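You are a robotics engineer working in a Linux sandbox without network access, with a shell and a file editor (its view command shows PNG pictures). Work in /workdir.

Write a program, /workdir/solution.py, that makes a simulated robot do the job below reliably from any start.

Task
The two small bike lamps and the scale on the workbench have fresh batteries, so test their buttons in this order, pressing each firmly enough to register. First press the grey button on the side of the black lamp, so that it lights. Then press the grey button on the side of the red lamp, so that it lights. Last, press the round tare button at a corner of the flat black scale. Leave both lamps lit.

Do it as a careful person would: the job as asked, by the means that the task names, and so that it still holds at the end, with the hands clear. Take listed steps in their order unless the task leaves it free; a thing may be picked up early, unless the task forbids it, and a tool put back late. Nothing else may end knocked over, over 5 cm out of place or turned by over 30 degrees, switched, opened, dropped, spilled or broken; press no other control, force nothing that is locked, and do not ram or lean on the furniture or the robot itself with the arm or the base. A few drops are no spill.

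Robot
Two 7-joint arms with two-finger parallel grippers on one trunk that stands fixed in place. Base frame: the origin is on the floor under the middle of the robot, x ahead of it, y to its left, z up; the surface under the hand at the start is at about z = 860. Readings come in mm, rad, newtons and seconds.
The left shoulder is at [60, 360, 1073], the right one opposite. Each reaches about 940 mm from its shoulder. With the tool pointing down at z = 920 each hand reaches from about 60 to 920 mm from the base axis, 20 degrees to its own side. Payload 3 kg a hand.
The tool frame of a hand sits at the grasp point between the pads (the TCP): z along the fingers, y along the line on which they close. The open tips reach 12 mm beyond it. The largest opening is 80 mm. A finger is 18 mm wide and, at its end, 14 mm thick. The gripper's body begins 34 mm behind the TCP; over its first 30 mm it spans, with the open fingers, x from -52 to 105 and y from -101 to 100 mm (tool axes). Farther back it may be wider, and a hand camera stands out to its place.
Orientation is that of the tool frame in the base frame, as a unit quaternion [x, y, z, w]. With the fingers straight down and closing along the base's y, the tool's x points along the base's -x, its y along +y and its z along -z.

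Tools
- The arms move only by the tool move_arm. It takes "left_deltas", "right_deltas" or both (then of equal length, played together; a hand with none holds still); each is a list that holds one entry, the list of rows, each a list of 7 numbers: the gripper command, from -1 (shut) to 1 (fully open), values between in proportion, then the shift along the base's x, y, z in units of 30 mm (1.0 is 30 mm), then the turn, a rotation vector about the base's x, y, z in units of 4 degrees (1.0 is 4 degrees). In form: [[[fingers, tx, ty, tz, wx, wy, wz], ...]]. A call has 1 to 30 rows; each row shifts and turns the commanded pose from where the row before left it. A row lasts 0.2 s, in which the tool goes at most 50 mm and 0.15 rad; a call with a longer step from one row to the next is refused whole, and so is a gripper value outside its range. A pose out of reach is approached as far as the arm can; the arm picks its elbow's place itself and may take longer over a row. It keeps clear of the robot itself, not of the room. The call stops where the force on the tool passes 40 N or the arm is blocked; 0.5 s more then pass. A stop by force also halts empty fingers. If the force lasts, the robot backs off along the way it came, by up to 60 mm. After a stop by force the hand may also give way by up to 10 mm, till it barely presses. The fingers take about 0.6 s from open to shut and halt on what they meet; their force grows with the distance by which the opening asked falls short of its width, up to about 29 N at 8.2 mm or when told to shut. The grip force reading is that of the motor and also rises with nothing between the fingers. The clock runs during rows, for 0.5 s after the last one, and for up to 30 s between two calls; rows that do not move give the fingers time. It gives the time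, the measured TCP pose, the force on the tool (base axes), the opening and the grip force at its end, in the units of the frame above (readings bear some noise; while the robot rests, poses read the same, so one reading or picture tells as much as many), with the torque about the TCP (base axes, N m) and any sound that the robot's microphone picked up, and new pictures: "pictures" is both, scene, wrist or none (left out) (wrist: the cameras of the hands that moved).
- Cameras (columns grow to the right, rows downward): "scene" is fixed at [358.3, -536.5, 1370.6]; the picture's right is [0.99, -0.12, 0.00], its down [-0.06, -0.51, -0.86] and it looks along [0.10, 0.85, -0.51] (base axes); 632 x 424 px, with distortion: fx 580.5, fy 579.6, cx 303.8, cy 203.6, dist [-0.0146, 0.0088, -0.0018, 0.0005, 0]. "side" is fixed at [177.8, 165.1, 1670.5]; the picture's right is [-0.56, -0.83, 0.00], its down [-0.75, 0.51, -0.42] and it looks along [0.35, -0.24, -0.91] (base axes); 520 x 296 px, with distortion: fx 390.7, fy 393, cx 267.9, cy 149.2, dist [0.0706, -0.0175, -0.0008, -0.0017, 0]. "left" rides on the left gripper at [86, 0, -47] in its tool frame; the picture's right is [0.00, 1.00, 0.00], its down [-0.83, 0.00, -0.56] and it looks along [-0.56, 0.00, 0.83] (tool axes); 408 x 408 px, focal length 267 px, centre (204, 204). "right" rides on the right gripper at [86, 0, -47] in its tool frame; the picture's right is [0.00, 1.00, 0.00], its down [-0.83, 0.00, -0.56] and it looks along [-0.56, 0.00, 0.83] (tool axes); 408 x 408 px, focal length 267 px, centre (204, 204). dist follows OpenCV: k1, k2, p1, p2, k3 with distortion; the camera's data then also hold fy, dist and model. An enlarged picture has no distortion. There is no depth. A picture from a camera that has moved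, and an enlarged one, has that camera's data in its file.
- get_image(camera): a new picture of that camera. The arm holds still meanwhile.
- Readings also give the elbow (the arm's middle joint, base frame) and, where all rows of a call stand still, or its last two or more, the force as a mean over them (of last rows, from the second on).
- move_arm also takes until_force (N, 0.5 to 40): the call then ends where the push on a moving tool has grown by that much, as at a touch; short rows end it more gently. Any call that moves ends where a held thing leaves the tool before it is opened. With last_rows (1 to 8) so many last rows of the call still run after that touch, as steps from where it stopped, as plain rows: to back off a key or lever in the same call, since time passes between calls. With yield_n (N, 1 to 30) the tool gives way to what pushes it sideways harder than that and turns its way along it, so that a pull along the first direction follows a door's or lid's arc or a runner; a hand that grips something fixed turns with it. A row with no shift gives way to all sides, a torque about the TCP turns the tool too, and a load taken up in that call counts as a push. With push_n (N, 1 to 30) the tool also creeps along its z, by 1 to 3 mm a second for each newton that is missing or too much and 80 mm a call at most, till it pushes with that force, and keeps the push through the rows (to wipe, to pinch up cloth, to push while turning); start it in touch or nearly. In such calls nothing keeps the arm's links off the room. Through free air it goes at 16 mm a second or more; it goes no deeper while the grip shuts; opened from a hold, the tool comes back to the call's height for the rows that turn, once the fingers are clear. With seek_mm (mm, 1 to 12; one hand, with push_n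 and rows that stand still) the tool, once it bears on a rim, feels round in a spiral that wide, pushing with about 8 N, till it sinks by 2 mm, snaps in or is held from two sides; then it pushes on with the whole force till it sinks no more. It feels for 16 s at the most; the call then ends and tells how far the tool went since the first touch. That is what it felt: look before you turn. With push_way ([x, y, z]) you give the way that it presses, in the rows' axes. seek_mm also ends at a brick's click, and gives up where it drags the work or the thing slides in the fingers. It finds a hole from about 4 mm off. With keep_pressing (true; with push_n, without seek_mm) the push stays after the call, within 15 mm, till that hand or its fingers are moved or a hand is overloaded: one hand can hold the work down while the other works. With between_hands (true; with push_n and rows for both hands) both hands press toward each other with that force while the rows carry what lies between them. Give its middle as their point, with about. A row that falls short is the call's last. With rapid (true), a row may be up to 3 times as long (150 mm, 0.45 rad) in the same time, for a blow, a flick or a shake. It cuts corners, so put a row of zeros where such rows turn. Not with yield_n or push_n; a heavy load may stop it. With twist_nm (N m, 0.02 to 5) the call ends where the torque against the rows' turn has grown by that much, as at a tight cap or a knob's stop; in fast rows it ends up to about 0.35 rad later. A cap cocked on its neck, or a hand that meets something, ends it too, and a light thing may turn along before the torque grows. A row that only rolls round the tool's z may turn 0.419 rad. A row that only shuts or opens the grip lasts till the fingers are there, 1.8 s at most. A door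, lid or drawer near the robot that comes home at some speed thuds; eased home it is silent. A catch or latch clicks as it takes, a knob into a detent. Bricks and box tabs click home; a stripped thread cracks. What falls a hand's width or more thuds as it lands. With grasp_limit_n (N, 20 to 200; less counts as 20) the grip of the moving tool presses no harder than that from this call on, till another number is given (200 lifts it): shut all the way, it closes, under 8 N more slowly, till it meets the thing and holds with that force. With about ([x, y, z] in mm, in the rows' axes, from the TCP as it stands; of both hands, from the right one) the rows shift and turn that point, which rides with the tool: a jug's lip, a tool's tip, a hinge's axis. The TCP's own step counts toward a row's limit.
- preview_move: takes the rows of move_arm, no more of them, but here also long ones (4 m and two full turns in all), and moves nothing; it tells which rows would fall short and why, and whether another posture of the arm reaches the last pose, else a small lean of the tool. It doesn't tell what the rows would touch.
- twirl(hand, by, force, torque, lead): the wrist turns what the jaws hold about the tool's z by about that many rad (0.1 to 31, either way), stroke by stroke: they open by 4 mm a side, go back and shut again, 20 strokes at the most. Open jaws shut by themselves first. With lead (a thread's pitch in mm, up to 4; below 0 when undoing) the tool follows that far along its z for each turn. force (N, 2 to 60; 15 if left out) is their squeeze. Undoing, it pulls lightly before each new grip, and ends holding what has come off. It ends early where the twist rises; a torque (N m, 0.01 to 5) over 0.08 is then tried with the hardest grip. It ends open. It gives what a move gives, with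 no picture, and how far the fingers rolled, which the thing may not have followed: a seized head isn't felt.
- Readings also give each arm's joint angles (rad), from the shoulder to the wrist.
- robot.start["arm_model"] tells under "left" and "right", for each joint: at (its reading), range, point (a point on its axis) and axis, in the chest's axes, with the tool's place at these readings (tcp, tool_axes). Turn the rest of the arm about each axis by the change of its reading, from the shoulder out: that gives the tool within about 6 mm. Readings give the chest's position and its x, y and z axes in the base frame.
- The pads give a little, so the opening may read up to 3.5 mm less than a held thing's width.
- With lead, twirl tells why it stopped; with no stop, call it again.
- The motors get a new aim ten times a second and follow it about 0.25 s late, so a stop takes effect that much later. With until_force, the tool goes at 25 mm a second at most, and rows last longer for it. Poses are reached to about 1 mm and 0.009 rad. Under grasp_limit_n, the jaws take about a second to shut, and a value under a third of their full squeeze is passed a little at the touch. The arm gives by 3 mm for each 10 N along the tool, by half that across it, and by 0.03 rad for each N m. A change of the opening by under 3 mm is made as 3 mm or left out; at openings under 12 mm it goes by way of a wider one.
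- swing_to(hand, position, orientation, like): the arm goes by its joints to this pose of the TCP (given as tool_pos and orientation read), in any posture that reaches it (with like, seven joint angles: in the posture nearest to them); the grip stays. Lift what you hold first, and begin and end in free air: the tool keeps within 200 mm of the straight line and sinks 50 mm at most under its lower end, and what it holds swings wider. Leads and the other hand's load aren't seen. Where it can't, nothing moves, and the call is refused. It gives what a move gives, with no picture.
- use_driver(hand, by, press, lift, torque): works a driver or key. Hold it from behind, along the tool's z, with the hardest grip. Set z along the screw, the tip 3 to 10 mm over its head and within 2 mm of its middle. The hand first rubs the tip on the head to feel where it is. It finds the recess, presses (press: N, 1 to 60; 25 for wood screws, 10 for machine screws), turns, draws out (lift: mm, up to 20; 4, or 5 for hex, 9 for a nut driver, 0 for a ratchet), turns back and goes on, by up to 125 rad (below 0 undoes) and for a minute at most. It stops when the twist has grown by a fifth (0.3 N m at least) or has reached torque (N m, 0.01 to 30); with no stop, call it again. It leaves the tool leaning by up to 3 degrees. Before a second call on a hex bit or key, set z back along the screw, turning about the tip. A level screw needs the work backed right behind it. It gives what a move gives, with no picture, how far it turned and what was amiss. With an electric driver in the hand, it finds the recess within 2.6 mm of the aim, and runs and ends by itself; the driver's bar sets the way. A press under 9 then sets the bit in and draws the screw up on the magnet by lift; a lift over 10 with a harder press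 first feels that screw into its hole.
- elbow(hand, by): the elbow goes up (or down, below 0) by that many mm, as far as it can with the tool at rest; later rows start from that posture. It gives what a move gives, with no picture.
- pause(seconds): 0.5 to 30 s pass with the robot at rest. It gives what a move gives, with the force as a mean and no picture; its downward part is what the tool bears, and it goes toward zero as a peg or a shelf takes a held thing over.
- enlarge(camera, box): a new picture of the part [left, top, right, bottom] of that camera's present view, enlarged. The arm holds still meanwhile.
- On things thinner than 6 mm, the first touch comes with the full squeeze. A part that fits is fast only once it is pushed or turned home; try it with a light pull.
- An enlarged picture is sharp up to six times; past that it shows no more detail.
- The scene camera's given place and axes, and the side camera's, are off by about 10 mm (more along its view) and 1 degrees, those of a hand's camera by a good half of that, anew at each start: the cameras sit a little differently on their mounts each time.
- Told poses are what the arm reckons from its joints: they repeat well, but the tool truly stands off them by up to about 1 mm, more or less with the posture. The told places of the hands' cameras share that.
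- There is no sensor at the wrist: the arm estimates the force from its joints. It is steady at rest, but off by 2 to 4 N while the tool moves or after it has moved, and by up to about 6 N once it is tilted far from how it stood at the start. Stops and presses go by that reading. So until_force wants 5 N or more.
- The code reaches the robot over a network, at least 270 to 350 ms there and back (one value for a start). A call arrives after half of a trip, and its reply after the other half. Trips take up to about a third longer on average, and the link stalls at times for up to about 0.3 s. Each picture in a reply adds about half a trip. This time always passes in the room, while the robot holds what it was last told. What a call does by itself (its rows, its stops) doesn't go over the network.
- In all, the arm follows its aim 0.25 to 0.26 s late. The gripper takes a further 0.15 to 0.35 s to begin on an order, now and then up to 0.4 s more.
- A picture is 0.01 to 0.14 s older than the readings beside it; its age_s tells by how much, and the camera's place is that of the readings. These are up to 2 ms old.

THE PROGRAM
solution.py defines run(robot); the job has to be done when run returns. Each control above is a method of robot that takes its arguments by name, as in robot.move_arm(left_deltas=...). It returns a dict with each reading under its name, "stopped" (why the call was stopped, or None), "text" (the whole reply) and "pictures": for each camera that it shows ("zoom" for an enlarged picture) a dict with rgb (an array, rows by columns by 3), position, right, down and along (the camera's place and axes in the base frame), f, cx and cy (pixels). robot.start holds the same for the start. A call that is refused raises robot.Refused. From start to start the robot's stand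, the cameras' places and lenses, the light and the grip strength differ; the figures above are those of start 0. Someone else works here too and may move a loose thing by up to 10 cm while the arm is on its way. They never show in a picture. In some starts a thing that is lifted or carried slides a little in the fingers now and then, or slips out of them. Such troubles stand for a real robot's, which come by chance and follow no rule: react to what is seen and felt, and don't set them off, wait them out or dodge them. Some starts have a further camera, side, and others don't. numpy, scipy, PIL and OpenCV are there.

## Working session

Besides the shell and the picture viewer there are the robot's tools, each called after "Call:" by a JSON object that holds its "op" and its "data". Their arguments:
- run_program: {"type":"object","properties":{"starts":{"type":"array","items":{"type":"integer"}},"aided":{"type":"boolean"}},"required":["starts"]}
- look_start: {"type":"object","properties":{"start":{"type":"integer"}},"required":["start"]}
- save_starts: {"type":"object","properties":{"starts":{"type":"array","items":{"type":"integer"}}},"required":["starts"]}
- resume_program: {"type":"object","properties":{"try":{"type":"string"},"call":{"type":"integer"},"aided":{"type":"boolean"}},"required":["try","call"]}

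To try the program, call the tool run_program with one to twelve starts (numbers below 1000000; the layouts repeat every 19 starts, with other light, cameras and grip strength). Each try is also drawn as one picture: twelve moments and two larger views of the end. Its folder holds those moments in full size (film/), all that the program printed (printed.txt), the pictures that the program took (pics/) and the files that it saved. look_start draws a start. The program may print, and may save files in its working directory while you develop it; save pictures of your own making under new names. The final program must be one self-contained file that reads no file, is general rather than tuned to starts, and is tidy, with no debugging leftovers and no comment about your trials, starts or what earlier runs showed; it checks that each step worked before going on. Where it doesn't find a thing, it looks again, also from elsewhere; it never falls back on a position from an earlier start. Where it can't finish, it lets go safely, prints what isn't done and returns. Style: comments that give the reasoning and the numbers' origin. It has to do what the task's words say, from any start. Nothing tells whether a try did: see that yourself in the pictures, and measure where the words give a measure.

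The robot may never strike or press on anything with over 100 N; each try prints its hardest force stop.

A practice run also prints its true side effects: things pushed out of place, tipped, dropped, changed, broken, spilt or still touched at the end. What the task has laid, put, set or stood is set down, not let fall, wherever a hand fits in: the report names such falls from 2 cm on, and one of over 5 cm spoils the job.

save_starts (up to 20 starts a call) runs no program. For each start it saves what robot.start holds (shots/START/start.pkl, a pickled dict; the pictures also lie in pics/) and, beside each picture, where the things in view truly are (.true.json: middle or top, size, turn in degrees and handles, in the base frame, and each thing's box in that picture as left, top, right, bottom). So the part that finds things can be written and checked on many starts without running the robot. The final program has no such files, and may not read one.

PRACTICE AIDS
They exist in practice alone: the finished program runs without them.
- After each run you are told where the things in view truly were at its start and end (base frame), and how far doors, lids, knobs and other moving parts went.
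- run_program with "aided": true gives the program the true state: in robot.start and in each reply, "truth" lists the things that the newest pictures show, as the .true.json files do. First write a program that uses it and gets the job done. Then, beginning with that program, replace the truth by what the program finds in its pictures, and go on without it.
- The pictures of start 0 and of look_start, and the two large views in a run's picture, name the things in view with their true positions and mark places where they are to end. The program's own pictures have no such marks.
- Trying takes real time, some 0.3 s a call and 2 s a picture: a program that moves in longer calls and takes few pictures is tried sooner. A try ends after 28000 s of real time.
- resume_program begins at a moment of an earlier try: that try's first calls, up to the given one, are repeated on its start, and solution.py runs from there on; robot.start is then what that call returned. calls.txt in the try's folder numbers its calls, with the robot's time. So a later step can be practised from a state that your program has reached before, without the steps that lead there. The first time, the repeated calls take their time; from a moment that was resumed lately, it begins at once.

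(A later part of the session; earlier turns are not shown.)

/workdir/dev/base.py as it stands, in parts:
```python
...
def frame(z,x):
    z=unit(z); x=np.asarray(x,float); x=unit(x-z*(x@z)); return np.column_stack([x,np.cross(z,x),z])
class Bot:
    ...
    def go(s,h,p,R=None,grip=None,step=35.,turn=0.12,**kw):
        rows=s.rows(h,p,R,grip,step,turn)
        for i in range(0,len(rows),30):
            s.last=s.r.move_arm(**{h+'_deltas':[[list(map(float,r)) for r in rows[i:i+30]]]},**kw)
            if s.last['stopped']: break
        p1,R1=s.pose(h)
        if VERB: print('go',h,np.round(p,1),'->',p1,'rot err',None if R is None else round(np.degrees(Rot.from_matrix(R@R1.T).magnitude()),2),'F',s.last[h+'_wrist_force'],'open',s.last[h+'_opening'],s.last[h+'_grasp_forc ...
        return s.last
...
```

```bash
cd /workdir; ls . dev runs; cat runs/009_start12/printed.txt | cut -c1-300; awk '{printf "%s:%s ", $1,$2}' runs/009_start12/calls.txt | cut -c1-1800; cat dev/cycles.py | sed -n '/^def st/,$p'
```

```text
.:
dev
pics
runs
shots
solution.py
start0
view

dev:
base.py
collect.py
cycles.py
mont.py

runs:
002_start0
003_start0
004_start0
005_start1
005_start10
005_start11
005_start12
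005_start2
005_start3
005_start4
005_start5
005_start6
005_start7
005_start8
005_start9
006_start12
007_start12
008_start12
009_start12
010_start12
E 53.6/2/cc/-5 53.6/2/cc/-3 52.4/9/c-/-2 53.6/1/cc/1 53.6/2/cc/0 53.6/2/c-/0 53.6/2/cc/1 52.4/9/cc/0 53.6/2/c-/2 53.6/2/c-/0
F 52.1/20/c-/-2 52.1/19/c-/1 52.1/19/c-/-2 52.4/19/cc/1 52.1/18/c-/-1 52.4/20/c-/1 52.1/20/c-/-3 52.1/18/c-/0 52.1/20/c-/-2 52.1/19/c-/2
tilted
1:2.5 2:2.9 3:5.3 4:5.7 5:10.1 6:10.4 7:11.0 8:11.5 9:16.1 10:16.5 11:18.0 12:18.3 13:21.6 14:22.0 15:24.7 16:26.1 17:27.4 18:27.8 19:29.2 20:29.6 21:31.6 22:32.0 23:33.5 24:33.8 25:37.1 26:37.5 27:38.7 28:41.0 29:42.9 30:43.2 31:44.5 32:46.3 33:48.0 34:48.4 35:49.6 36:51.7 37:53.5 38:53.9 39:55.2 40:57.0 41:58.7 42:59.0 43:60.3 44:62.3 45:64.2 46:64.5 47:65.8 48:67.7 49:69.5 50:69.9 51:71.1 52:72.8 53:74.5 54:74.8 55:76.1 56:77.9 57:79.2 58:79.5 59:80.9 60:82.7 61:84.4 62:84.8 63:86.0 64:88.0 65:89.7 66:90.0 67:91.2 68:93.1 69:95.0 70:95.3 71:96.6 72:98.7 73:100.7 74:101.1 75:102.3 76:104.6 77:106.8 78:107.2 79:108.5 80:110.5 81:112.4 82:112.8 83:114.0 84:116.1 85:118.2 86:118.5 87:119.8 88:121.8 89:123.9 90:124.3 91:125.5 92:127.6 93:129.8 94:130.2 95:131.4 96:133.5 97:135.6 98:135.9 99:137.2 100:139.3 101:141.6 102:141.9 103:143.2 104:145.2 105:147.1 106:147.5 107:148.7 108:151.0 109:153.1 110:153.4 111:154.7 112:157.5 113:159.8 114:160.3 115:161.7 116:164.1 117:166.4 118:166.8 119:168.0 120:170.3 121:172.3 122:172.7 123:174.0 124:176.4 125:178.3 126:178.7 127:179.9 128:182.9 129:185.0 130:185.3 131:186.6 132:189.2 133:191.5 134:191.8 135:193.1 136:195.6 137:197.6 138:198.0 
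def st(robot,h):
    r=robot.get_image(camera=h)
    T=r['truth']; T=T if isinstance(T,list) else T['things']
    return [t for t in T if t['name']=='rear bike lamp'][0]
def jaws(b,h,ops,**kw):
    b.last=b.r.move_arm(**{h+'_deltas':[[[o/40-1,0,0,0,0,0,0] for o in ops]]},**kw); b.grip[h]=ops[-1]/40-1
    return b.last
def run(robot):
    b=Bot(robot); h='right'
    R=frame([0,0,-1],[0,-1,0])
    styles={'E':([60,56.5,53.3],[56.5,60,80],200),'F':([61,58,54.7,51.5],[54.7,58,61,80],200),'G':([60,56.5,53.3,50],[53.3,56.5,60,80],20),'H':([60,56.5,53.3],[56.5,60,80],20),'I':([61,57.5,54.2],[57.5,61,80],20)}
    t=st(robot,h)
    for name,(cl,op,lim) in styles.items():
        out=[]
        for k in range(10):
            c=t['centre']
            if t['tilt']>3: print('tilted'); return
            b.go(h,[c[0]+(1.5 if k%2 else -0.5),c[1],918],R)
            r=jaws(b,h,cl,grasp_limit_n=lim)
            r2=jaws(b,h,op); t=st(robot,h)
            out.append(f"{r[h+'_opening']}/{r[h+'_grasp_force']:.0f}/{(r.get('heard') or '-')[0]}{(r2.get('heard') or '-')[0]}/{t['centre'][0]-c[0]:.0f}")
        print(name,' '.join(out))
```

Call:
{"op": "resume_program", "data": {"try": "009_start12", "call": 57, "aided": true}}

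```text
start 12: the program ran to its end; ended at 80 s after 1 calls; force stops 1, the hardest at 40 N; side effects: rear lamp is still touched; rear lamp button is still touched; picture: runs/011_start12/film.png
truly, at the start (base frame, mm): front lamp button middle [605.0, -50.0, 912.0], slid to -0.0 (shut 0.0, open 2.0); rear lamp button middle [645.0, -190.0, 912.0], slid to -0.0 (shut 0.0, open 2.0); kitchen scale tare button middle [594.0, 65.0, 879.0], slid to -0.0 (shut 0.0, open 2.0); rear bike lamp middle [669.0, -190.0, 904.0], turned -90.0 degrees; front bike lamp middle [629.0, -50.0, 904.0], turned -90.0 degrees; kitchen scale middle [680.0, 120.0, 869.0], turned -90.0 degrees; brake lever arm middle [775.0, 207.0, 867.0], turned to -0.0 degrees (shut 0.0, open 32.0); brake lever screw middle [773.0, 269.0, 881.0], turned to 0.0 degrees (shut -720.0, open 760.0); cleaning brush middle [845.0, -190.0, 877.0], turned -5.0 degrees; brake lever middle [788.0, 273.0, 868.0], turned -164.0 degrees; sanding block middle [850.0, -290.0, 875.0], turned 0.0 degrees; sponge middle [840.0, -100.0, 876.0]; grease tin middle [835.0, -410.0, 871.0], turned -90.0 degrees
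truly, at the end (base frame, mm): kitchen scale tare button middle [594.0, 65.0, 879.0], slid to -0.0 (shut 0.0, open 2.0); rear bike lamp middle [659.0, -191.0, 904.0], turned -91.0 degrees; front bike lamp middle [629.0, -50.0, 904.0], turned -90.0 degrees; cleaning brush middle [845.0, -190.0, 877.0], turned -5.0 degrees; sponge middle [840.0, -100.0, 876.0]; sanding block middle [850.0, -290.0, 875.0], turned 0.0 degrees; tube drawer middle [691.0, -20.0, 734.0], slid to 0.0 (shut 0.0, open 340.0); grease tin middle [835.0, -410.0, 871.0], turned -90.0 degrees; nut middle [945.0, -295.0, 864.0], turned 10.0 degrees; kitchen scale middle [680.0, 120.0, 869.0], turned -90.0 degrees; bolt middle [975.0, -250.0, 869.0], turned -30.0 degrees; degreaser bottle middle [1010.0, -150.0, 954.0], turned -96.0 degrees; degreaser bottle cap middle [1010.0, -150.0, 1043.0], turned -96.0 degrees; washer middle [1000.0, -340.0, 861.0], turned 50.0 degrees; rag drawer middle [691.0, -560.0, 734.0], slid to 0.0 (shut 0.0, open 340.0); brake lever arm middle [775.0, 207.0, 867.0], turned to -0.0 degrees (shut 0.0, open 32.0)
truly, parts that move: front lamp button slides from 0 (shut) to 2 (open) mm: -0 at the start, -0 to -0 on the way, -0 at the end; rear lamp button slides from 0 (shut) to 2 (open) mm: -0 at the start, -0 to 2 on the way, -0 at the end; kitchen scale tare button slides from 0 (shut) to 2 (open) mm: -0 at the start, -0 to -0 on the way, -0 at the end; brake lever arm turns from 0 (shut) to 32 (open) degrees: -0 at the start, -0 to -0 on the way, -0 at the end; brake lever screw turns from -720 (shut) to 760 (open) degrees: 0 at the start, 0 to 0 on the way, 0 at the end; tube drawer slides from 0 (shut) to 340 (open) mm: 0 at the start, 0 to 0 on the way, 0 at the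 end; rag drawer slides from 0 (shut) to 340 (open) mm: 0 at the start, 0 to 0 on the way, 0 at the end
['clock: 79.2', 'right_tool_pos: [661.8, -189.4, 918.2]', 'right_orientation: [-0.707, 0.707, -0.001, 0.0]', 'right_wrist_force: [-0.4, 0.4, 1.0]', 'right_mean force: [-1.42, 0.21, 4.54]', 'right_wrist_torque: [-0.08, -0.17, 0.05]', 'right_opening: 60.4', 'right_grasp_force: 0.1', 'right_joint angles: [-0.026, 0.433, 0.325, 1.916, -0.185, 0.82, -1.175]', 'right_elbow: [264.0, -339.1, 1327.0]', "right joints allow a turn about the tool's z of: [3.491, -2.967]", 'heard: click', 'stops so far: 1, the hardest at 40 N', 'stopped in row 2 (right hand): the force on the tool passed its limit at 40 N (the readings are from after the stop); the commanded pose is now the measured one']
[{'name': 'rear lamp button', 'centre': [637.0, -191.0, 912.0], 'handles': [[635.0, -190.0, 912.0]], 'moves': 'slides', 'axis': [1.0, -0.02, 0.0], 'now': -0.0, 'shut_open': [0.0, 2.0]}, {'name': 'rear bike lamp', 'centre': [661.0, -191.0, 904.0], 'size': [39.0, 58.0, 88.0], 'yaw': -91.0, 'tilt': 0, 'foot_top_z': [860.0, 948.0]}]
```

```bash
cd /workdir; cat dev/base.py > solution.py; cat >> solution.py <<'E'
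def lampt(r):
    T=r['truth']; T=T if isinstance(T,list) else T['things']
    return [t for t in T if t['name']=='rear bike lamp'][0]
def jaws(b,h,ops,**kw):
    b.last=b.r.move_arm(**{h+'_deltas':[[[o/40-1,0,0,0,0,0,0] for o in ops]]},**kw); b.grip[h]=ops[-1]/40-1
    return b.last
def pose(t,pitch,roll,z,back=0):
    c=np.array(t['centre']); a=np.radians(t['yaw']+90); u=np.array([np.cos(a),np.sin(a),0]); v=np.cross([0,0,1],u)
    R=frame([0,0,-1],-v)
    R=Rot.from_rotvec(u*np.radians(roll)).as_matrix()@Rot.from_rotvec(-v*np.radians(pitch)).as_matrix()@R
    p=c+1.0*u; p[2]=z
    return p-R[:,2]*back,R
def run(robot):
    b=Bot(robot); h='right'
    b.go('left',[430,450,1150])
    t=lampt(robot.start)
    V={'flat918':(0,0,918,0),'flat921':(0,0,921,0),'p+10':(10,0,922,0),'p-10':(-10,0,921,0),'side70':(0,70,910.5,3)}
    for name,v in V.items():
        p,R=pose(t,*v)
        b.go(h,p-R[:,2]*70+[0,0,40],R,grip=1); b.go(h,p-R[:,2]*70,R); robot.get_image(camera=h)
        out=[]
        for k in range(16):
            p,R=pose(t,*v)
            b.go(h,p,R,step=12)
            r=jaws(b,h,[60,53.3] if k%2 else [60,48],grasp_limit_n=20); t1=lampt(r)
            if k==0: robot.get_image(camera=h)
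            r2=jaws(b,h,[56.5,60,72]); t=lampt(r2)
            out.append(f"{r[h+'_opening']:.0f}{(r.get('heard') or '-')[0]}{(r2.get('heard') or '-')[0]}{t['centre'][0]-t1['centre'][0]:+.0f}"+(f"t{t1['tilt']},{t['tilt']}" if t['tilt'] or t1['tilt'] else '')+('!' if r['stopped'] or r2['stopped'] else ''))
            if t['tilt']>3:
                jaws(b,h,[60,50]); t=lampt(jaws(b,h,[56.5,60,72]))
                if t['tilt']>3: print(name,' '.join(out),'tilted'); return
        print(name,' '.join(out))
        jaws(b,h,[80]); b.go(h,p-R[:,2]*70,R); b.go(h,p-R[:,2]*70+[0,0,40],R)
E
```

```text
(no output)
```

Call:
{"op": "run_program", "data": {"starts": [2], "aided": true}}

```text
start 2: the program ran to its end; ended at 202 s after 128 calls; force stops 0; side effects: rear lamp is still touched; picture: runs/012_start2/film.png
truly, at the start (base frame, mm): front lamp button middle [605.0, 0.0, 912.0], slid to -0.0 (shut 0.0, open 2.0); rear lamp button middle [645.0, -140.0, 912.0], slid to -0.0 (shut 0.0, open 2.0); kitchen scale tare button middle [594.0, 115.0, 879.0], slid to -0.0 (shut 0.0, open 2.0); kitchen scale middle [680.0, 170.0, 869.0], turned -90.0 degrees; brake lever screw middle [773.0, 319.0, 881.0], turned to 0.0 degrees (shut -720.0, open 760.0); brake lever arm middle [775.0, 257.0, 867.0], turned to -0.0 degrees (shut 0.0, open 32.0); brake lever middle [788.0, 323.0, 868.0], turned -164.0 degrees; rear bike lamp middle [669.0, -140.0, 904.0], turned -90.0 degrees; front bike lamp middle [629.0, 0.0, 904.0], turned -90.0 degrees; rack clamp middle [899.0, 282.0, 867.0], turned -60.0 degrees; rack clamp bolt middle [909.0, 266.0, 879.0], turned to 0.0 degrees (shut -720.0, open 760.0); handlebar stem middle [836.0, 494.0, 880.0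], turned -78.0 degrees; spare crank arm middle [921.0, 463.0, 870.0], turned -96.0 degrees; tube drawer middle [691.0, 30.0, 734.0], slid to 0.0 (shut 0.0, open 340.0)
truly, at the end (base frame, mm): rear lamp button middle [656.0, -140.0, 919.0], slid to -0.0 (shut 0.0, open 2.0); kitchen scale tare button middle [594.0, 115.0, 879.0], slid to -0.0 (shut 0.0, open 2.0); rear bike lamp middle [674.0, -140.0, 901.0], turned -92.0 degrees; front bike lamp middle [629.0, 0.0, 904.0], turned -90.0 degrees; cleaning brush middle [845.0, -140.0, 877.0], turned -5.0 degrees; sponge middle [840.0, -50.0, 876.0]; sanding block middle [850.0, -240.0, 875.0], turned 0.0 degrees; tube drawer middle [691.0, 30.0, 734.0], slid to 0.0 (shut 0.0, open 340.0); grease tin middle [835.0, -360.0, 871.0], turned -90.0 degrees; nut middle [945.0, -245.0, 864.0], turned 10.0 degrees; kitchen scale middle [680.0, 170.0, 869.0], turned -90.0 degrees; bolt middle [975.0, -200.0, 869.0], turned -30.0 degrees; degreaser bottle middle [1010.0, -100.0, 954.0], turned -96.0 degrees; brake lever arm middle [775.0, 257.0, 867.0], turned to -0.0 degrees (shut 0.0, open 32.0); paint brush middle [805.0, -560.0, 868.0], turned -86.0 degrees
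truly, parts that move: front lamp button slides from 0 (shut) to 2 (open) mm: -0 at the start, -0 to -0 on the way, -0 at the end; rear lamp button slides from 0 (shut) to 2 (open) mm: -0 at the start, -0 to 2 on the way, -0 at the end; kitchen scale tare button slides from 0 (shut) to 2 (open) mm: -0 at the start, -0 to -0 on the way, -0 at the end; brake lever screw turns from -720 (shut) to 760 (open) degrees: 0 at the start, 0 to 0 on the way, 0 at the end; brake lever arm turns from 0 (shut) to 32 (open) degrees: -0 at the start, -0 to -0 on the way, -0 at the end; rack clamp bolt turns from -720 (shut) to 760 (open) degrees: 0 at the start, 0 to 0 on the way, 0 at the end; tube drawer slides from 0 (shut) to 340 (open) mm: 0 at the start, 0 to 0 on the way, 0 at the end
flat918 52c-+1 53c-+1 52c-+1 54--+0 52c-+1 54-c+0t0,1 52cc+10t0,4 52c-+1 52c-+2 54-c+1 52c-+1 54--+0 52c-+2 54--+0 52c-+2 54--+0
flat921 52c-+2 53c-+1 52c-+3 54--+0 52c-+1 54c-+0 52c-+2 54--+1 52c-+1t1,0 53c-+0 51c-+1t5,0 54--+1 52c-+0t2,0 53c-+0 52c-+2 54--+1
p+10 50c-+1t3,0 53--+1 49cc+7t5,24 tilted
```

```bash
cd /workdir; cat dev/base.py > solution.py; cat >> solution.py <<'E'
def lampt(r,n):
    T=r['truth']; T=T if isinstance(T,list) else T['things']
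    return [t for t in T if t['name']==n+' bike lamp'][0]
def jaws(b,h,ops,**kw):
    b.last=b.r.move_arm(**{h+'_deltas':[[[o/40-1,0,0,0,0,0,0] for o in ops]]},**kw); b.grip[h]=ops[-1]/40-1
    return b.last
def pose(t,s,roll,z,back=0,lat=0,sides=False):
    c=np.array(t['centre']); a=np.radians(t['yaw']+90); u=np.array([np.cos(a),np.sin(a),0]); v=np.cross([0,0,1],u)
    if sides:
        p=c-9.5*u; p[2]=z; return p,frame([0,0,-1],-u)
    R=frame([0,0,-1],s*v)
    R=Rot.from_rotvec(-s*u*np.radians(roll)).as_matrix()@R
    p=c+1.0*u+lat*v; p[2]=z
    return p-R[:,2]*back,R
def series(b,h,n,name,v,N,cl,op,t):
    s=1 if h=='left' else -1
    p,R=pose(t,s,*v)
    b.go(h,p-R[:,2]*70+[0,0,60],R,grip=1); b.go(h,p-R[:,2]*70,R); t=lampt(b.r.get_image(camera=h),n)
    out=[]
    for k in range(N):
        p,R=pose(t,s,*v)
        b.go(h,p,R,step=12)
        r=jaws(b,h,cl[k%len(cl)],grasp_limit_n=20); t1=lampt(r,n)
        r2=jaws(b,h,op); t=lampt(r2,n); d=np.subtract(t['centre'],t1['centre'])
        out.append(f"{r[h+'_opening']:.0f}{(r.get('heard') or '-')[0]}{(r2.get('heard') or '-')[0]}{d[0]:+.0f}"+(f"y{d[1]:+.0f}" if abs(d[1])>0.5 else '')+(f"t{t1['tilt']},{t['tilt']}" if t['tilt'] or t1['tilt'] else '')+('!' if r['stopped'] or r2['stopped'] else ''))
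        if t['tilt']>3:
            t=lampt(b.r.pause(seconds=1),n)
            if t['tilt']>3: out.append('tilted'); break
    print(name,' '.join(out))
    jaws(b,h,[80]); b.go(h,p-R[:,2]*70,R); b.go(h,p-R[:,2]*70+[0,0,60],R)
    return t
def run(robot):
    b=Bot(robot)
    D=frame([0,0,-1],[-1,0,0])
    b.go('left',[430,450,1150])
    t=lampt(robot.start,'rear')
    t=series(b,'right','rear','sides',(0,918,0,0,True),24,[[34,18]],[30,44],t)
    if t['tilt']<3: t=series(b,'right','rear','side70',(70,910.5,3),24,[[60,48],[60,53]],[56.5,60,72],t)
    b.go('right',[430,-450,1150],D)
    t=lampt(robot.start,'front')
    t=series(b,'left','front','lat5',(0,918,0,4.5),24,[[60,48],[60,53]],[56.5,60,72],t)
    if t['tilt']<3: t=series(b,'left','front','z916',(0,915.5),24,[[60,48],[60,53]],[56.5,60,72],t)
E
```

```text
(no output)
```

Call:
{"op": "run_program", "data": {"starts": [3], "aided": true}}

```text
start 3: the program ran to its end; ended at 503 s after 314 calls; force stops 23, the hardest at 56 N; side effects: none; picture: runs/013_start3/film.png
truly, at the start (base frame, mm): front lamp button middle [555.0, 50.0, 912.0], slid to -0.0 (shut 0.0, open 2.0); rear lamp button middle [595.0, -90.0, 912.0], slid to -0.0 (shut 0.0, open 2.0); kitchen scale tare button middle [544.0, 165.0, 879.0], slid to -0.0 (shut 0.0, open 2.0); kitchen scale middle [630.0, 220.0, 869.0], turned -90.0 degrees; brake lever screw middle [723.0, 369.0, 881.0], turned to 0.0 degrees (shut -720.0, open 760.0); brake lever arm middle [725.0, 307.0, 867.0], turned to -0.0 degrees (shut 0.0, open 32.0); rear bike lamp middle [619.0, -90.0, 904.0], turned -90.0 degrees; brake lever middle [738.0, 374.0, 868.0], turned -164.0 degrees; front bike lamp middle [579.0, 50.0, 904.0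], turned -90.0 degrees; stem bolt middle [799.0, 483.0, 905.0], turned to 0.0 degrees (shut -720.0, open 760.0); rack clamp bolt middle [858.0, 317.0, 879.0], turned to 0.0 degrees (shut -720.0, open 760.0); rack clamp middle [849.0, 333.0, 867.0], turned -60.0 degrees; grease tin middle [785.0, -310.0, 871.0], turned -90.0 degrees; sanding block middle [800.0, -190.0, 875.0], turned 0.0 degrees; handlebar stem middle [786.0, 544.0, 880.0], turned -78.0 degrees; cleaning brush middle [795.0, -90.0, 877.0], turned -5.0 degrees
truly, at the end (base frame, mm): front lamp button middle [570.0, 52.0, 912.0], slid to -0.0 (shut 0.0, open 2.0); rear lamp button middle [609.0, -104.0, 912.0], slid to -0.0 (shut 0.0, open 2.0); kitchen scale tare button middle [544.0, 165.0, 879.0], slid to -0.0 (shut 0.0, open 2.0); front bike lamp middle [594.0, 52.0, 904.0], turned -89.0 degrees; rear bike lamp middle [632.0, -99.0, 904.0], turned -77.0 degrees; kitchen scale middle [630.0, 220.0, 869.0], turned -90.0 degrees; sponge middle [790.0, 0.0, 876.0]; cleaning brush middle [795.0, -90.0, 877.0], turned -5.0 degrees; tube drawer middle [641.0, 80.0, 734.0], slid to 0.0 (shut 0.0, open 340.0); sanding block middle [800.0, -190.0, 875.0], turned 0.0 degrees; degreaser bottle cap middle [960.0, -50.0, 1043.0], turned -96.0 degrees; degreaser bottle middle [960.0, -50.0, 954.0], turned -96.0 degrees; rack clamp bolt middle [858.0, 317.0, 879.0], turned to 0.0 degrees (shut -720.0, open 760.0); rack clamp middle [849.0, 333.0, 867.0], turned -60.0 degrees; bolt middle [925.0, -150.0, 869.0], turned -30.0 degrees; nut middle [895.0, -195.0, 864.0], turned 10.0 degrees
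truly, parts that move: front lamp button slides from 0 (shut) to 2 (open) mm: -0 at the start, -0 to 2 on the way, -0 at the end; rear lamp button slides from 0 (shut) to 2 (open) mm: -0 at the start, -0 to -0 on the way, -0 at the end; kitchen scale tare button slides from 0 (shut) to 2 (open) mm: -0 at the start, -0 to -0 on the way, -0 at the end; brake lever screw turns from -720 (shut) to 760 (open) degrees: 0 at the start, 0 to 0 on the way, 0 at the end; brake lever arm turns from 0 (shut) to 32 (open) degrees: -0 at the start, -0 to -0 on the way, -0 at the end; stem bolt turns from -720 (shut) to 760 (open) degrees: 0 at the start, 0 to 0 on the way, 0 at the end; rack clamp bolt turns from -720 (shut) to 760 (open) degrees: 0 at the start, 0 to 0 on the way, 0 at the end; tube drawer slides from 0 (shut) to 340 (open) mm: 0 at the start, 0 to 0 on the way, 0 at the end
sides 33--+0 33--+0 33--+0 33--+0 33--+0 33--+0 33--+0y+1 33--+0 33--+0y-1 33--+0 33--+0 33--+0 33--+0 33--+0 33--+0 33--+0 33--+0 33--+0 33--+0 33--+0 33--+0 33--+0 33--+0 33--+0
side70 48--+0 53--+0 48---1 53--+0 48---2t3,0 53---2t2,0 48---3t4,0 53---2t2,0 48---3y-1t4,0 53---2y-1t2,0 48---3t4,0 53---2t3,0 48---4t5,0 53---2t2,0 48---2t2,0 53---1t1,0 48---2y-1t4,0 53---3y-1t3,0 48---4y-1t5,0 53---3y-1t3,0 48---4y-1t5,0 53---2y-1t3,0 48--+0 53--+0
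lat5 52c-+1 52cc+1 52c-+1 52c-+1 52cc+8t0,1 52c-+0 52c-+2 52c-+2 52c-+2 53c-+2 52c-+1 52cc+2 52c-+0 52cc+2 52c-+1 52c-+1 52c-+1 52c-+0 52c-+1 52c-+2 52c-+1 52cc+0 52c-+2 52cc+1
z916 52c-+2 53c-+1 52c-+2 52c-+1 52c-+1 53c-+1 52c-+2 52c-+1 52c-+10 52c-+10y+1 52c-+1 52c-+0 52c-+1 53c-+1 52c-+2 52c-+0 52c-+2 52c-+1 52c-+1 52c-+9 52c-+2 53c-+1 52c-+1 53c-+1
```

```bash
cd /workdir; python3 - <<'E'
s=open('solution.py').read()
i=s.index('def series')
s=s[:i]+'''def series(b,h,n,name,N,cl,op,pre,t):
    s=1 if h=='left' else -1
    p,R=pose(t,s,0,920)
    b.go(h,p+[0,0,90],R,grip=1); t=lampt(b.r.get_image(camera=h),n)
    b.go(h,p,R,step=12); f0=b.last[h+'_wrist_force'][2]
    b.go(h,p-[0,0,12],R,step=1,until_force=6); zt=b.pose(h)[0][2]
    print(name,'touch',zt,b.last[h+'_wrist_force'],f0,b.last['stopped'] is not None)
    if b.last['stopped'] is None: return t
    out=[]
    for k in range(N):
        b.go(h,b.pose(h)[0]+[0,0,4],R)
        p,R=pose(t,s,0,zt+3); p[0]+=(-1,0,1)[k%3]
        b.go(h,p,R); b.go(h,p-[0,0,3+pre],R); fz=b.last[h+'_wrist_force'][2]
        r=jaws(b,h,cl,grasp_limit_n=20); t1=lampt(r,n)
        r2=jaws(b,h,op); t=lampt(r2,n); d=np.subtract(t['centre'],t1['centre'])
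        out.append(f"{fz:.0f}N{(r.get('heard') or '-')[0]}{(r2.get('heard') or '-')[0]}{d[0]:+.0f}"+(f"y{d[1]:+.0f}" if abs(d[1])>0.5 else '')+(f"t{t1['tilt']},{t['tilt']}" if t['tilt'] or t1['tilt'] else '')+('!' if r['stopped'] or r2['stopped'] else ''))
        if t['tilt']>8: out.append('tilted'); break
    print(name,' '.join(out))
    jaws(b,h,[80]); b.go(h,p+[0,0,90],R)
    return t
def run(robot):
    b=Bot(robot)
    D=frame([0,0,-1],[-1,0,0])
    b.go('left',[430,450,1150])
    t=lampt(robot.start,'rear')
    t=series(b,'right','rear','fast pre2',30,[60,48],[76],2,t)
    b.go('right',[430,-450,1150],D)
    t=lampt(robot.start,'front')
    t=series(b,'left','front','step pre2',30,[60,48],[56.5,60,72],2,t)
'''
open('solution.py','w').write(s)
E
cp solution.py dev/cycles.py
```

```text
(no output)
```

Call:
{"op": "run_program", "data": {"starts": [3], "aided": true}}

```text
start 3: the program ran to its end; ended at 455 s after 314 calls; force stops 0; side effects: none; picture: runs/014_start3/film.png
truly, at the start (base frame, mm): front lamp button middle [555.0, 50.0, 912.0], slid to -0.0 (shut 0.0, open 2.0); rear lamp button middle [595.0, -90.0, 912.0], slid to -0.0 (shut 0.0, open 2.0); kitchen scale tare button middle [544.0, 165.0, 879.0], slid to -0.0 (shut 0.0, open 2.0); kitchen scale middle [630.0, 220.0, 869.0], turned -90.0 degrees; brake lever screw middle [723.0, 369.0, 881.0], turned to 0.0 degrees (shut -720.0, open 760.0); brake lever arm middle [725.0, 307.0, 867.0], turned to -0.0 degrees (shut 0.0, open 32.0); rear bike lamp middle [619.0, -90.0, 904.0], turned -90.0 degrees; brake lever middle [738.0, 374.0, 868.0], turned -164.0 degrees; front bike lamp middle [579.0, 50.0, 904.0], turned -90.0 degrees; stem bolt middle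 [799.0, 483.0, 905.0], turned to 0.0 degrees (shut -720.0, open 760.0); rack clamp bolt middle [858.0, 317.0, 879.0], turned to 0.0 degrees (shut -720.0, open 760.0); rack clamp middle [849.0, 333.0, 867.0], turned -60.0 degrees; grease tin middle [785.0, -310.0, 871.0], turned -90.0 degrees; sanding block middle [800.0, -190.0, 875.0], turned 0.0 degrees; handlebar stem middle [786.0, 544.0, 880.0], turned -78.0 degrees; cleaning brush middle [795.0, -90.0, 877.0], turned -5.0 degrees
truly, at the end (base frame, mm): rear lamp button middle [568.0, -91.0, 912.0], slid to -0.0 (shut 0.0, open 2.0); kitchen scale tare button middle [544.0, 165.0, 879.0], slid to -0.0 (shut 0.0, open 2.0); front bike lamp middle [564.0, 46.0, 904.0], turned -92.0 degrees; rear bike lamp middle [592.0, -92.0, 904.0], turned -92.0 degrees; kitchen scale middle [630.0, 220.0, 869.0], turned -90.0 degrees; sponge middle [790.0, 0.0, 876.0]; tube drawer middle [641.0, 80.0, 734.0], slid to 0.0 (shut 0.0, open 340.0); cleaning brush middle [795.0, -90.0, 877.0], turned -5.0 degrees; sanding block middle [800.0, -190.0, 875.0], turned 0.0 degrees; degreaser bottle cap middle [960.0, -50.0, 1043.0], turned -96.0 degrees; degreaser bottle middle [960.0, -50.0, 954.0], turned -96.0 degrees; rack clamp bolt middle [858.0, 317.0, 879.0], turned to 0.0 degrees (shut -720.0, open 760.0); rack clamp middle [849.0, 333.0, 867.0], turned -60.0 degrees; bolt middle [925.0, -150.0, 869.0], turned -30.0 degrees; nut middle [895.0, -195.0, 864.0], turned 10.0 degrees; paint brush middle [755.0, -510.0, 868.0], turned -86.0 degrees
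truly, parts that move: front lamp button slides from 0 (shut) to 2 (open) mm: -0 at the start, -0 to 2 on the way, -0 at the end; rear lamp button slides from 0 (shut) to 2 (open) mm: -0 at the start, -0 to 2 on the way, -0 at the end; kitchen scale tare button slides from 0 (shut) to 2 (open) mm: -0 at the start, -0 to -0 on the way, -0 at the end; brake lever screw turns from -720 (shut) to 760 (open) degrees: 0 at the start, 0 to 0 on the way, 0 at the end; brake lever arm turns from 0 (shut) to 32 (open) degrees: -0 at the start, -0 to -0 on the way, -0 at the end; stem bolt turns from -720 (shut) to 760 (open) degrees: 0 at the start, 0 to 0 on the way, 0 at the end; rack clamp bolt turns from -720 (shut) to 760 (open) degrees: 0 at the start, 0 to 0 on the way, 0 at the end; tube drawer slides from 0 (shut) to 340 (open) mm: 0 at the start, 0 to 0 on the way, 0 at the end
fast pre2 touch 914.3 [1.2, -0.8, 0.5] -0.8 True
fast pre2 2Nc-+0 2Nc-+1 3Nc-+1 4Nc-+0y+1 4Nc-+0 4Nc-+1 4Nc-+1 4Nc-+1 2Nc-+0 4Nc-+0 2Nc-+0 3Nc-+1 4Nc-+0 4Nc-+2 2Nc-+0 2Nc-+0 3Nc-+1 3Nc-+1 2Nc-+1 3Nc-+1 3Nc-+0 3Nc-+0 4Nc-+0 4Nc-+1y-1 3Nc-+0 2Nc-+1 3Nc-+1 3Nc-+0 3Nc-+1 4Nc-+0
step pre2 touch 913.9 [-0.3, -1.1, 0.0] -1.8 True
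step pre2 4Nc-+1 2Nc-+1 2Nc-+2 4Nc-+0y+1 3Nc-+0 3Nc-+1 3Nc-+0 2Nc-+1 3Nc-+2 4Nc-+0 3Nc-+1 2Nc-+1 3Nc-+0y-1 1Nc-+1 3Nc-+0 4Nc-+1 3Nc-+1 3Nc-+0 3Nc-+0 2Nc-+0 3Nc-+1 2Nc-+0 2Nc-+1 2Nc-+0 2Nc-+1 2Nc-+1y-1 4Nc-+1 4Nc-+0 2Nc-+1 3Nc-+0
```

```bash
cd /workdir && ls && ls dev runs view | head -100 && cat dev/base.py
```

```text
dev
pics
runs
shots
solution.py
start0
view
dev:
base.py
collect.py
cycles.py
mont.py

runs:
002_start0
003_start0
004_start0
005_start1
005_start10
005_start11
005_start12
005_start2
005_start3
005_start4
005_start5
005_start6
005_start7
005_start8
005_start9
006_start12
007_start12
008_start12
009_start12
010_start12
011_start12
012_start2
013_start3
014_start3

view:
a.png
m0.png
m1.png
m2.png
m3.png
import numpy as np, cv2, pickle
from scipy.spatial.transform import Rotation as Rot

VERB=False
def unit(v):
    v=np.asarray(v,float); return v/np.linalg.norm(v)
def frame(z,x):
    z=unit(z); x=np.asarray(x,float); x=unit(x-z*(x@z)); return np.column_stack([x,np.cross(z,x),z])
class Bot:
    def __init__(s,robot):
        s.r=robot; s.last=robot.start; s.grip={'left':1.,'right':1.}; s.n=0
    def pose(s,h):
        return np.array(s.last[h+'_tool_pos'],float), Rot.from_quat(s.last[h+'_orientation']).as_matrix()
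    def rows(s,h,p,R=None,grip=None,step=35.,turn=0.12):
        p0,R0=s.pose(h)
        if grip is not None: s.grip[h]=grip
        d=np.asarray(p,float)-p0
        w=np.zeros(3) if R is None else Rot.from_matrix(R@R0.T).as_rotvec()
        n=int(max(1,np.ceil(np.linalg.norm(d)/step),np.ceil(np.linalg.norm(w)/turn)))
        return [[s.grip[h],*(d/n/30),*(np.degrees(w)/n/4)]]*n
    def go(s,h,p,R=None,grip=None,step=35.,turn=0.12,**kw):
        rows=s.rows(h,p,R,grip,step,turn)
        for i in range(0,len(rows),30):
            s.last=s.r.move_arm(**{h+'_deltas':[[list(map(float,r)) for r in rows[i:i+30]]]},**kw)
            if s.last['stopped']: break
        p1,R1=s.pose(h)
        if VERB: print('go',h,np.round(p,1),'->',p1,'rot err',None if R is None else round(np.degrees(Rot.from_matrix(R@R1.T).magnitude()),2),'F',s.last[h+'_wrist_force'],'open',s.last[h+'_opening'],s.last[h+'_grasp_force'],s.last['stopped'],s.last['clock'])
        return s.last
    def save(s,name,pic):
        pickle.dump(pic,open(name+'.pkl','wb'))
def truth(rep):
    T=rep['truth']
    return T
def look_from(target,dirv,dist,up):
    a=unit(dirv)
    up=np.asarray(up,float); u=unit(up-a*(up@a))   # side on which the camera sits
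    x=-0.563*a+0.8265*u; z=0.8265*a+0.563*u
    R=frame(z,x)
    cam=np.asarray(target)-a*dist
    return cam-R@np.array([86,0,-47.]),R
def project(pic,P):
    d=np.asarray(P,float)-pic['position']
    z=d@pic['along']
    return np.stack([pic['cx']+pic['f']*(d@pic['right'])/z,pic['cy']+pic.get('fy',pic['f'])*(d@pic['down'])/z],-1)
def zoom_at(robot,cam,P,size):
    pic=robot.get_image(camera=cam)['pictures'][cam]
    c=project(pic,P); half=size/2*pic['f']/((np.asarray(P)-pic['position'])@pic['along'])
    H,W=pic['rgb'].shape[:2]
    box=[int(max(0,c[0]-half)),int(max(0,c[1]-half)),int(min(W,c[0]+half)),int(min(H,c[1]+half))]
    return robot.enlarge(camera=cam,box=box)['pictures']['zoom']
```

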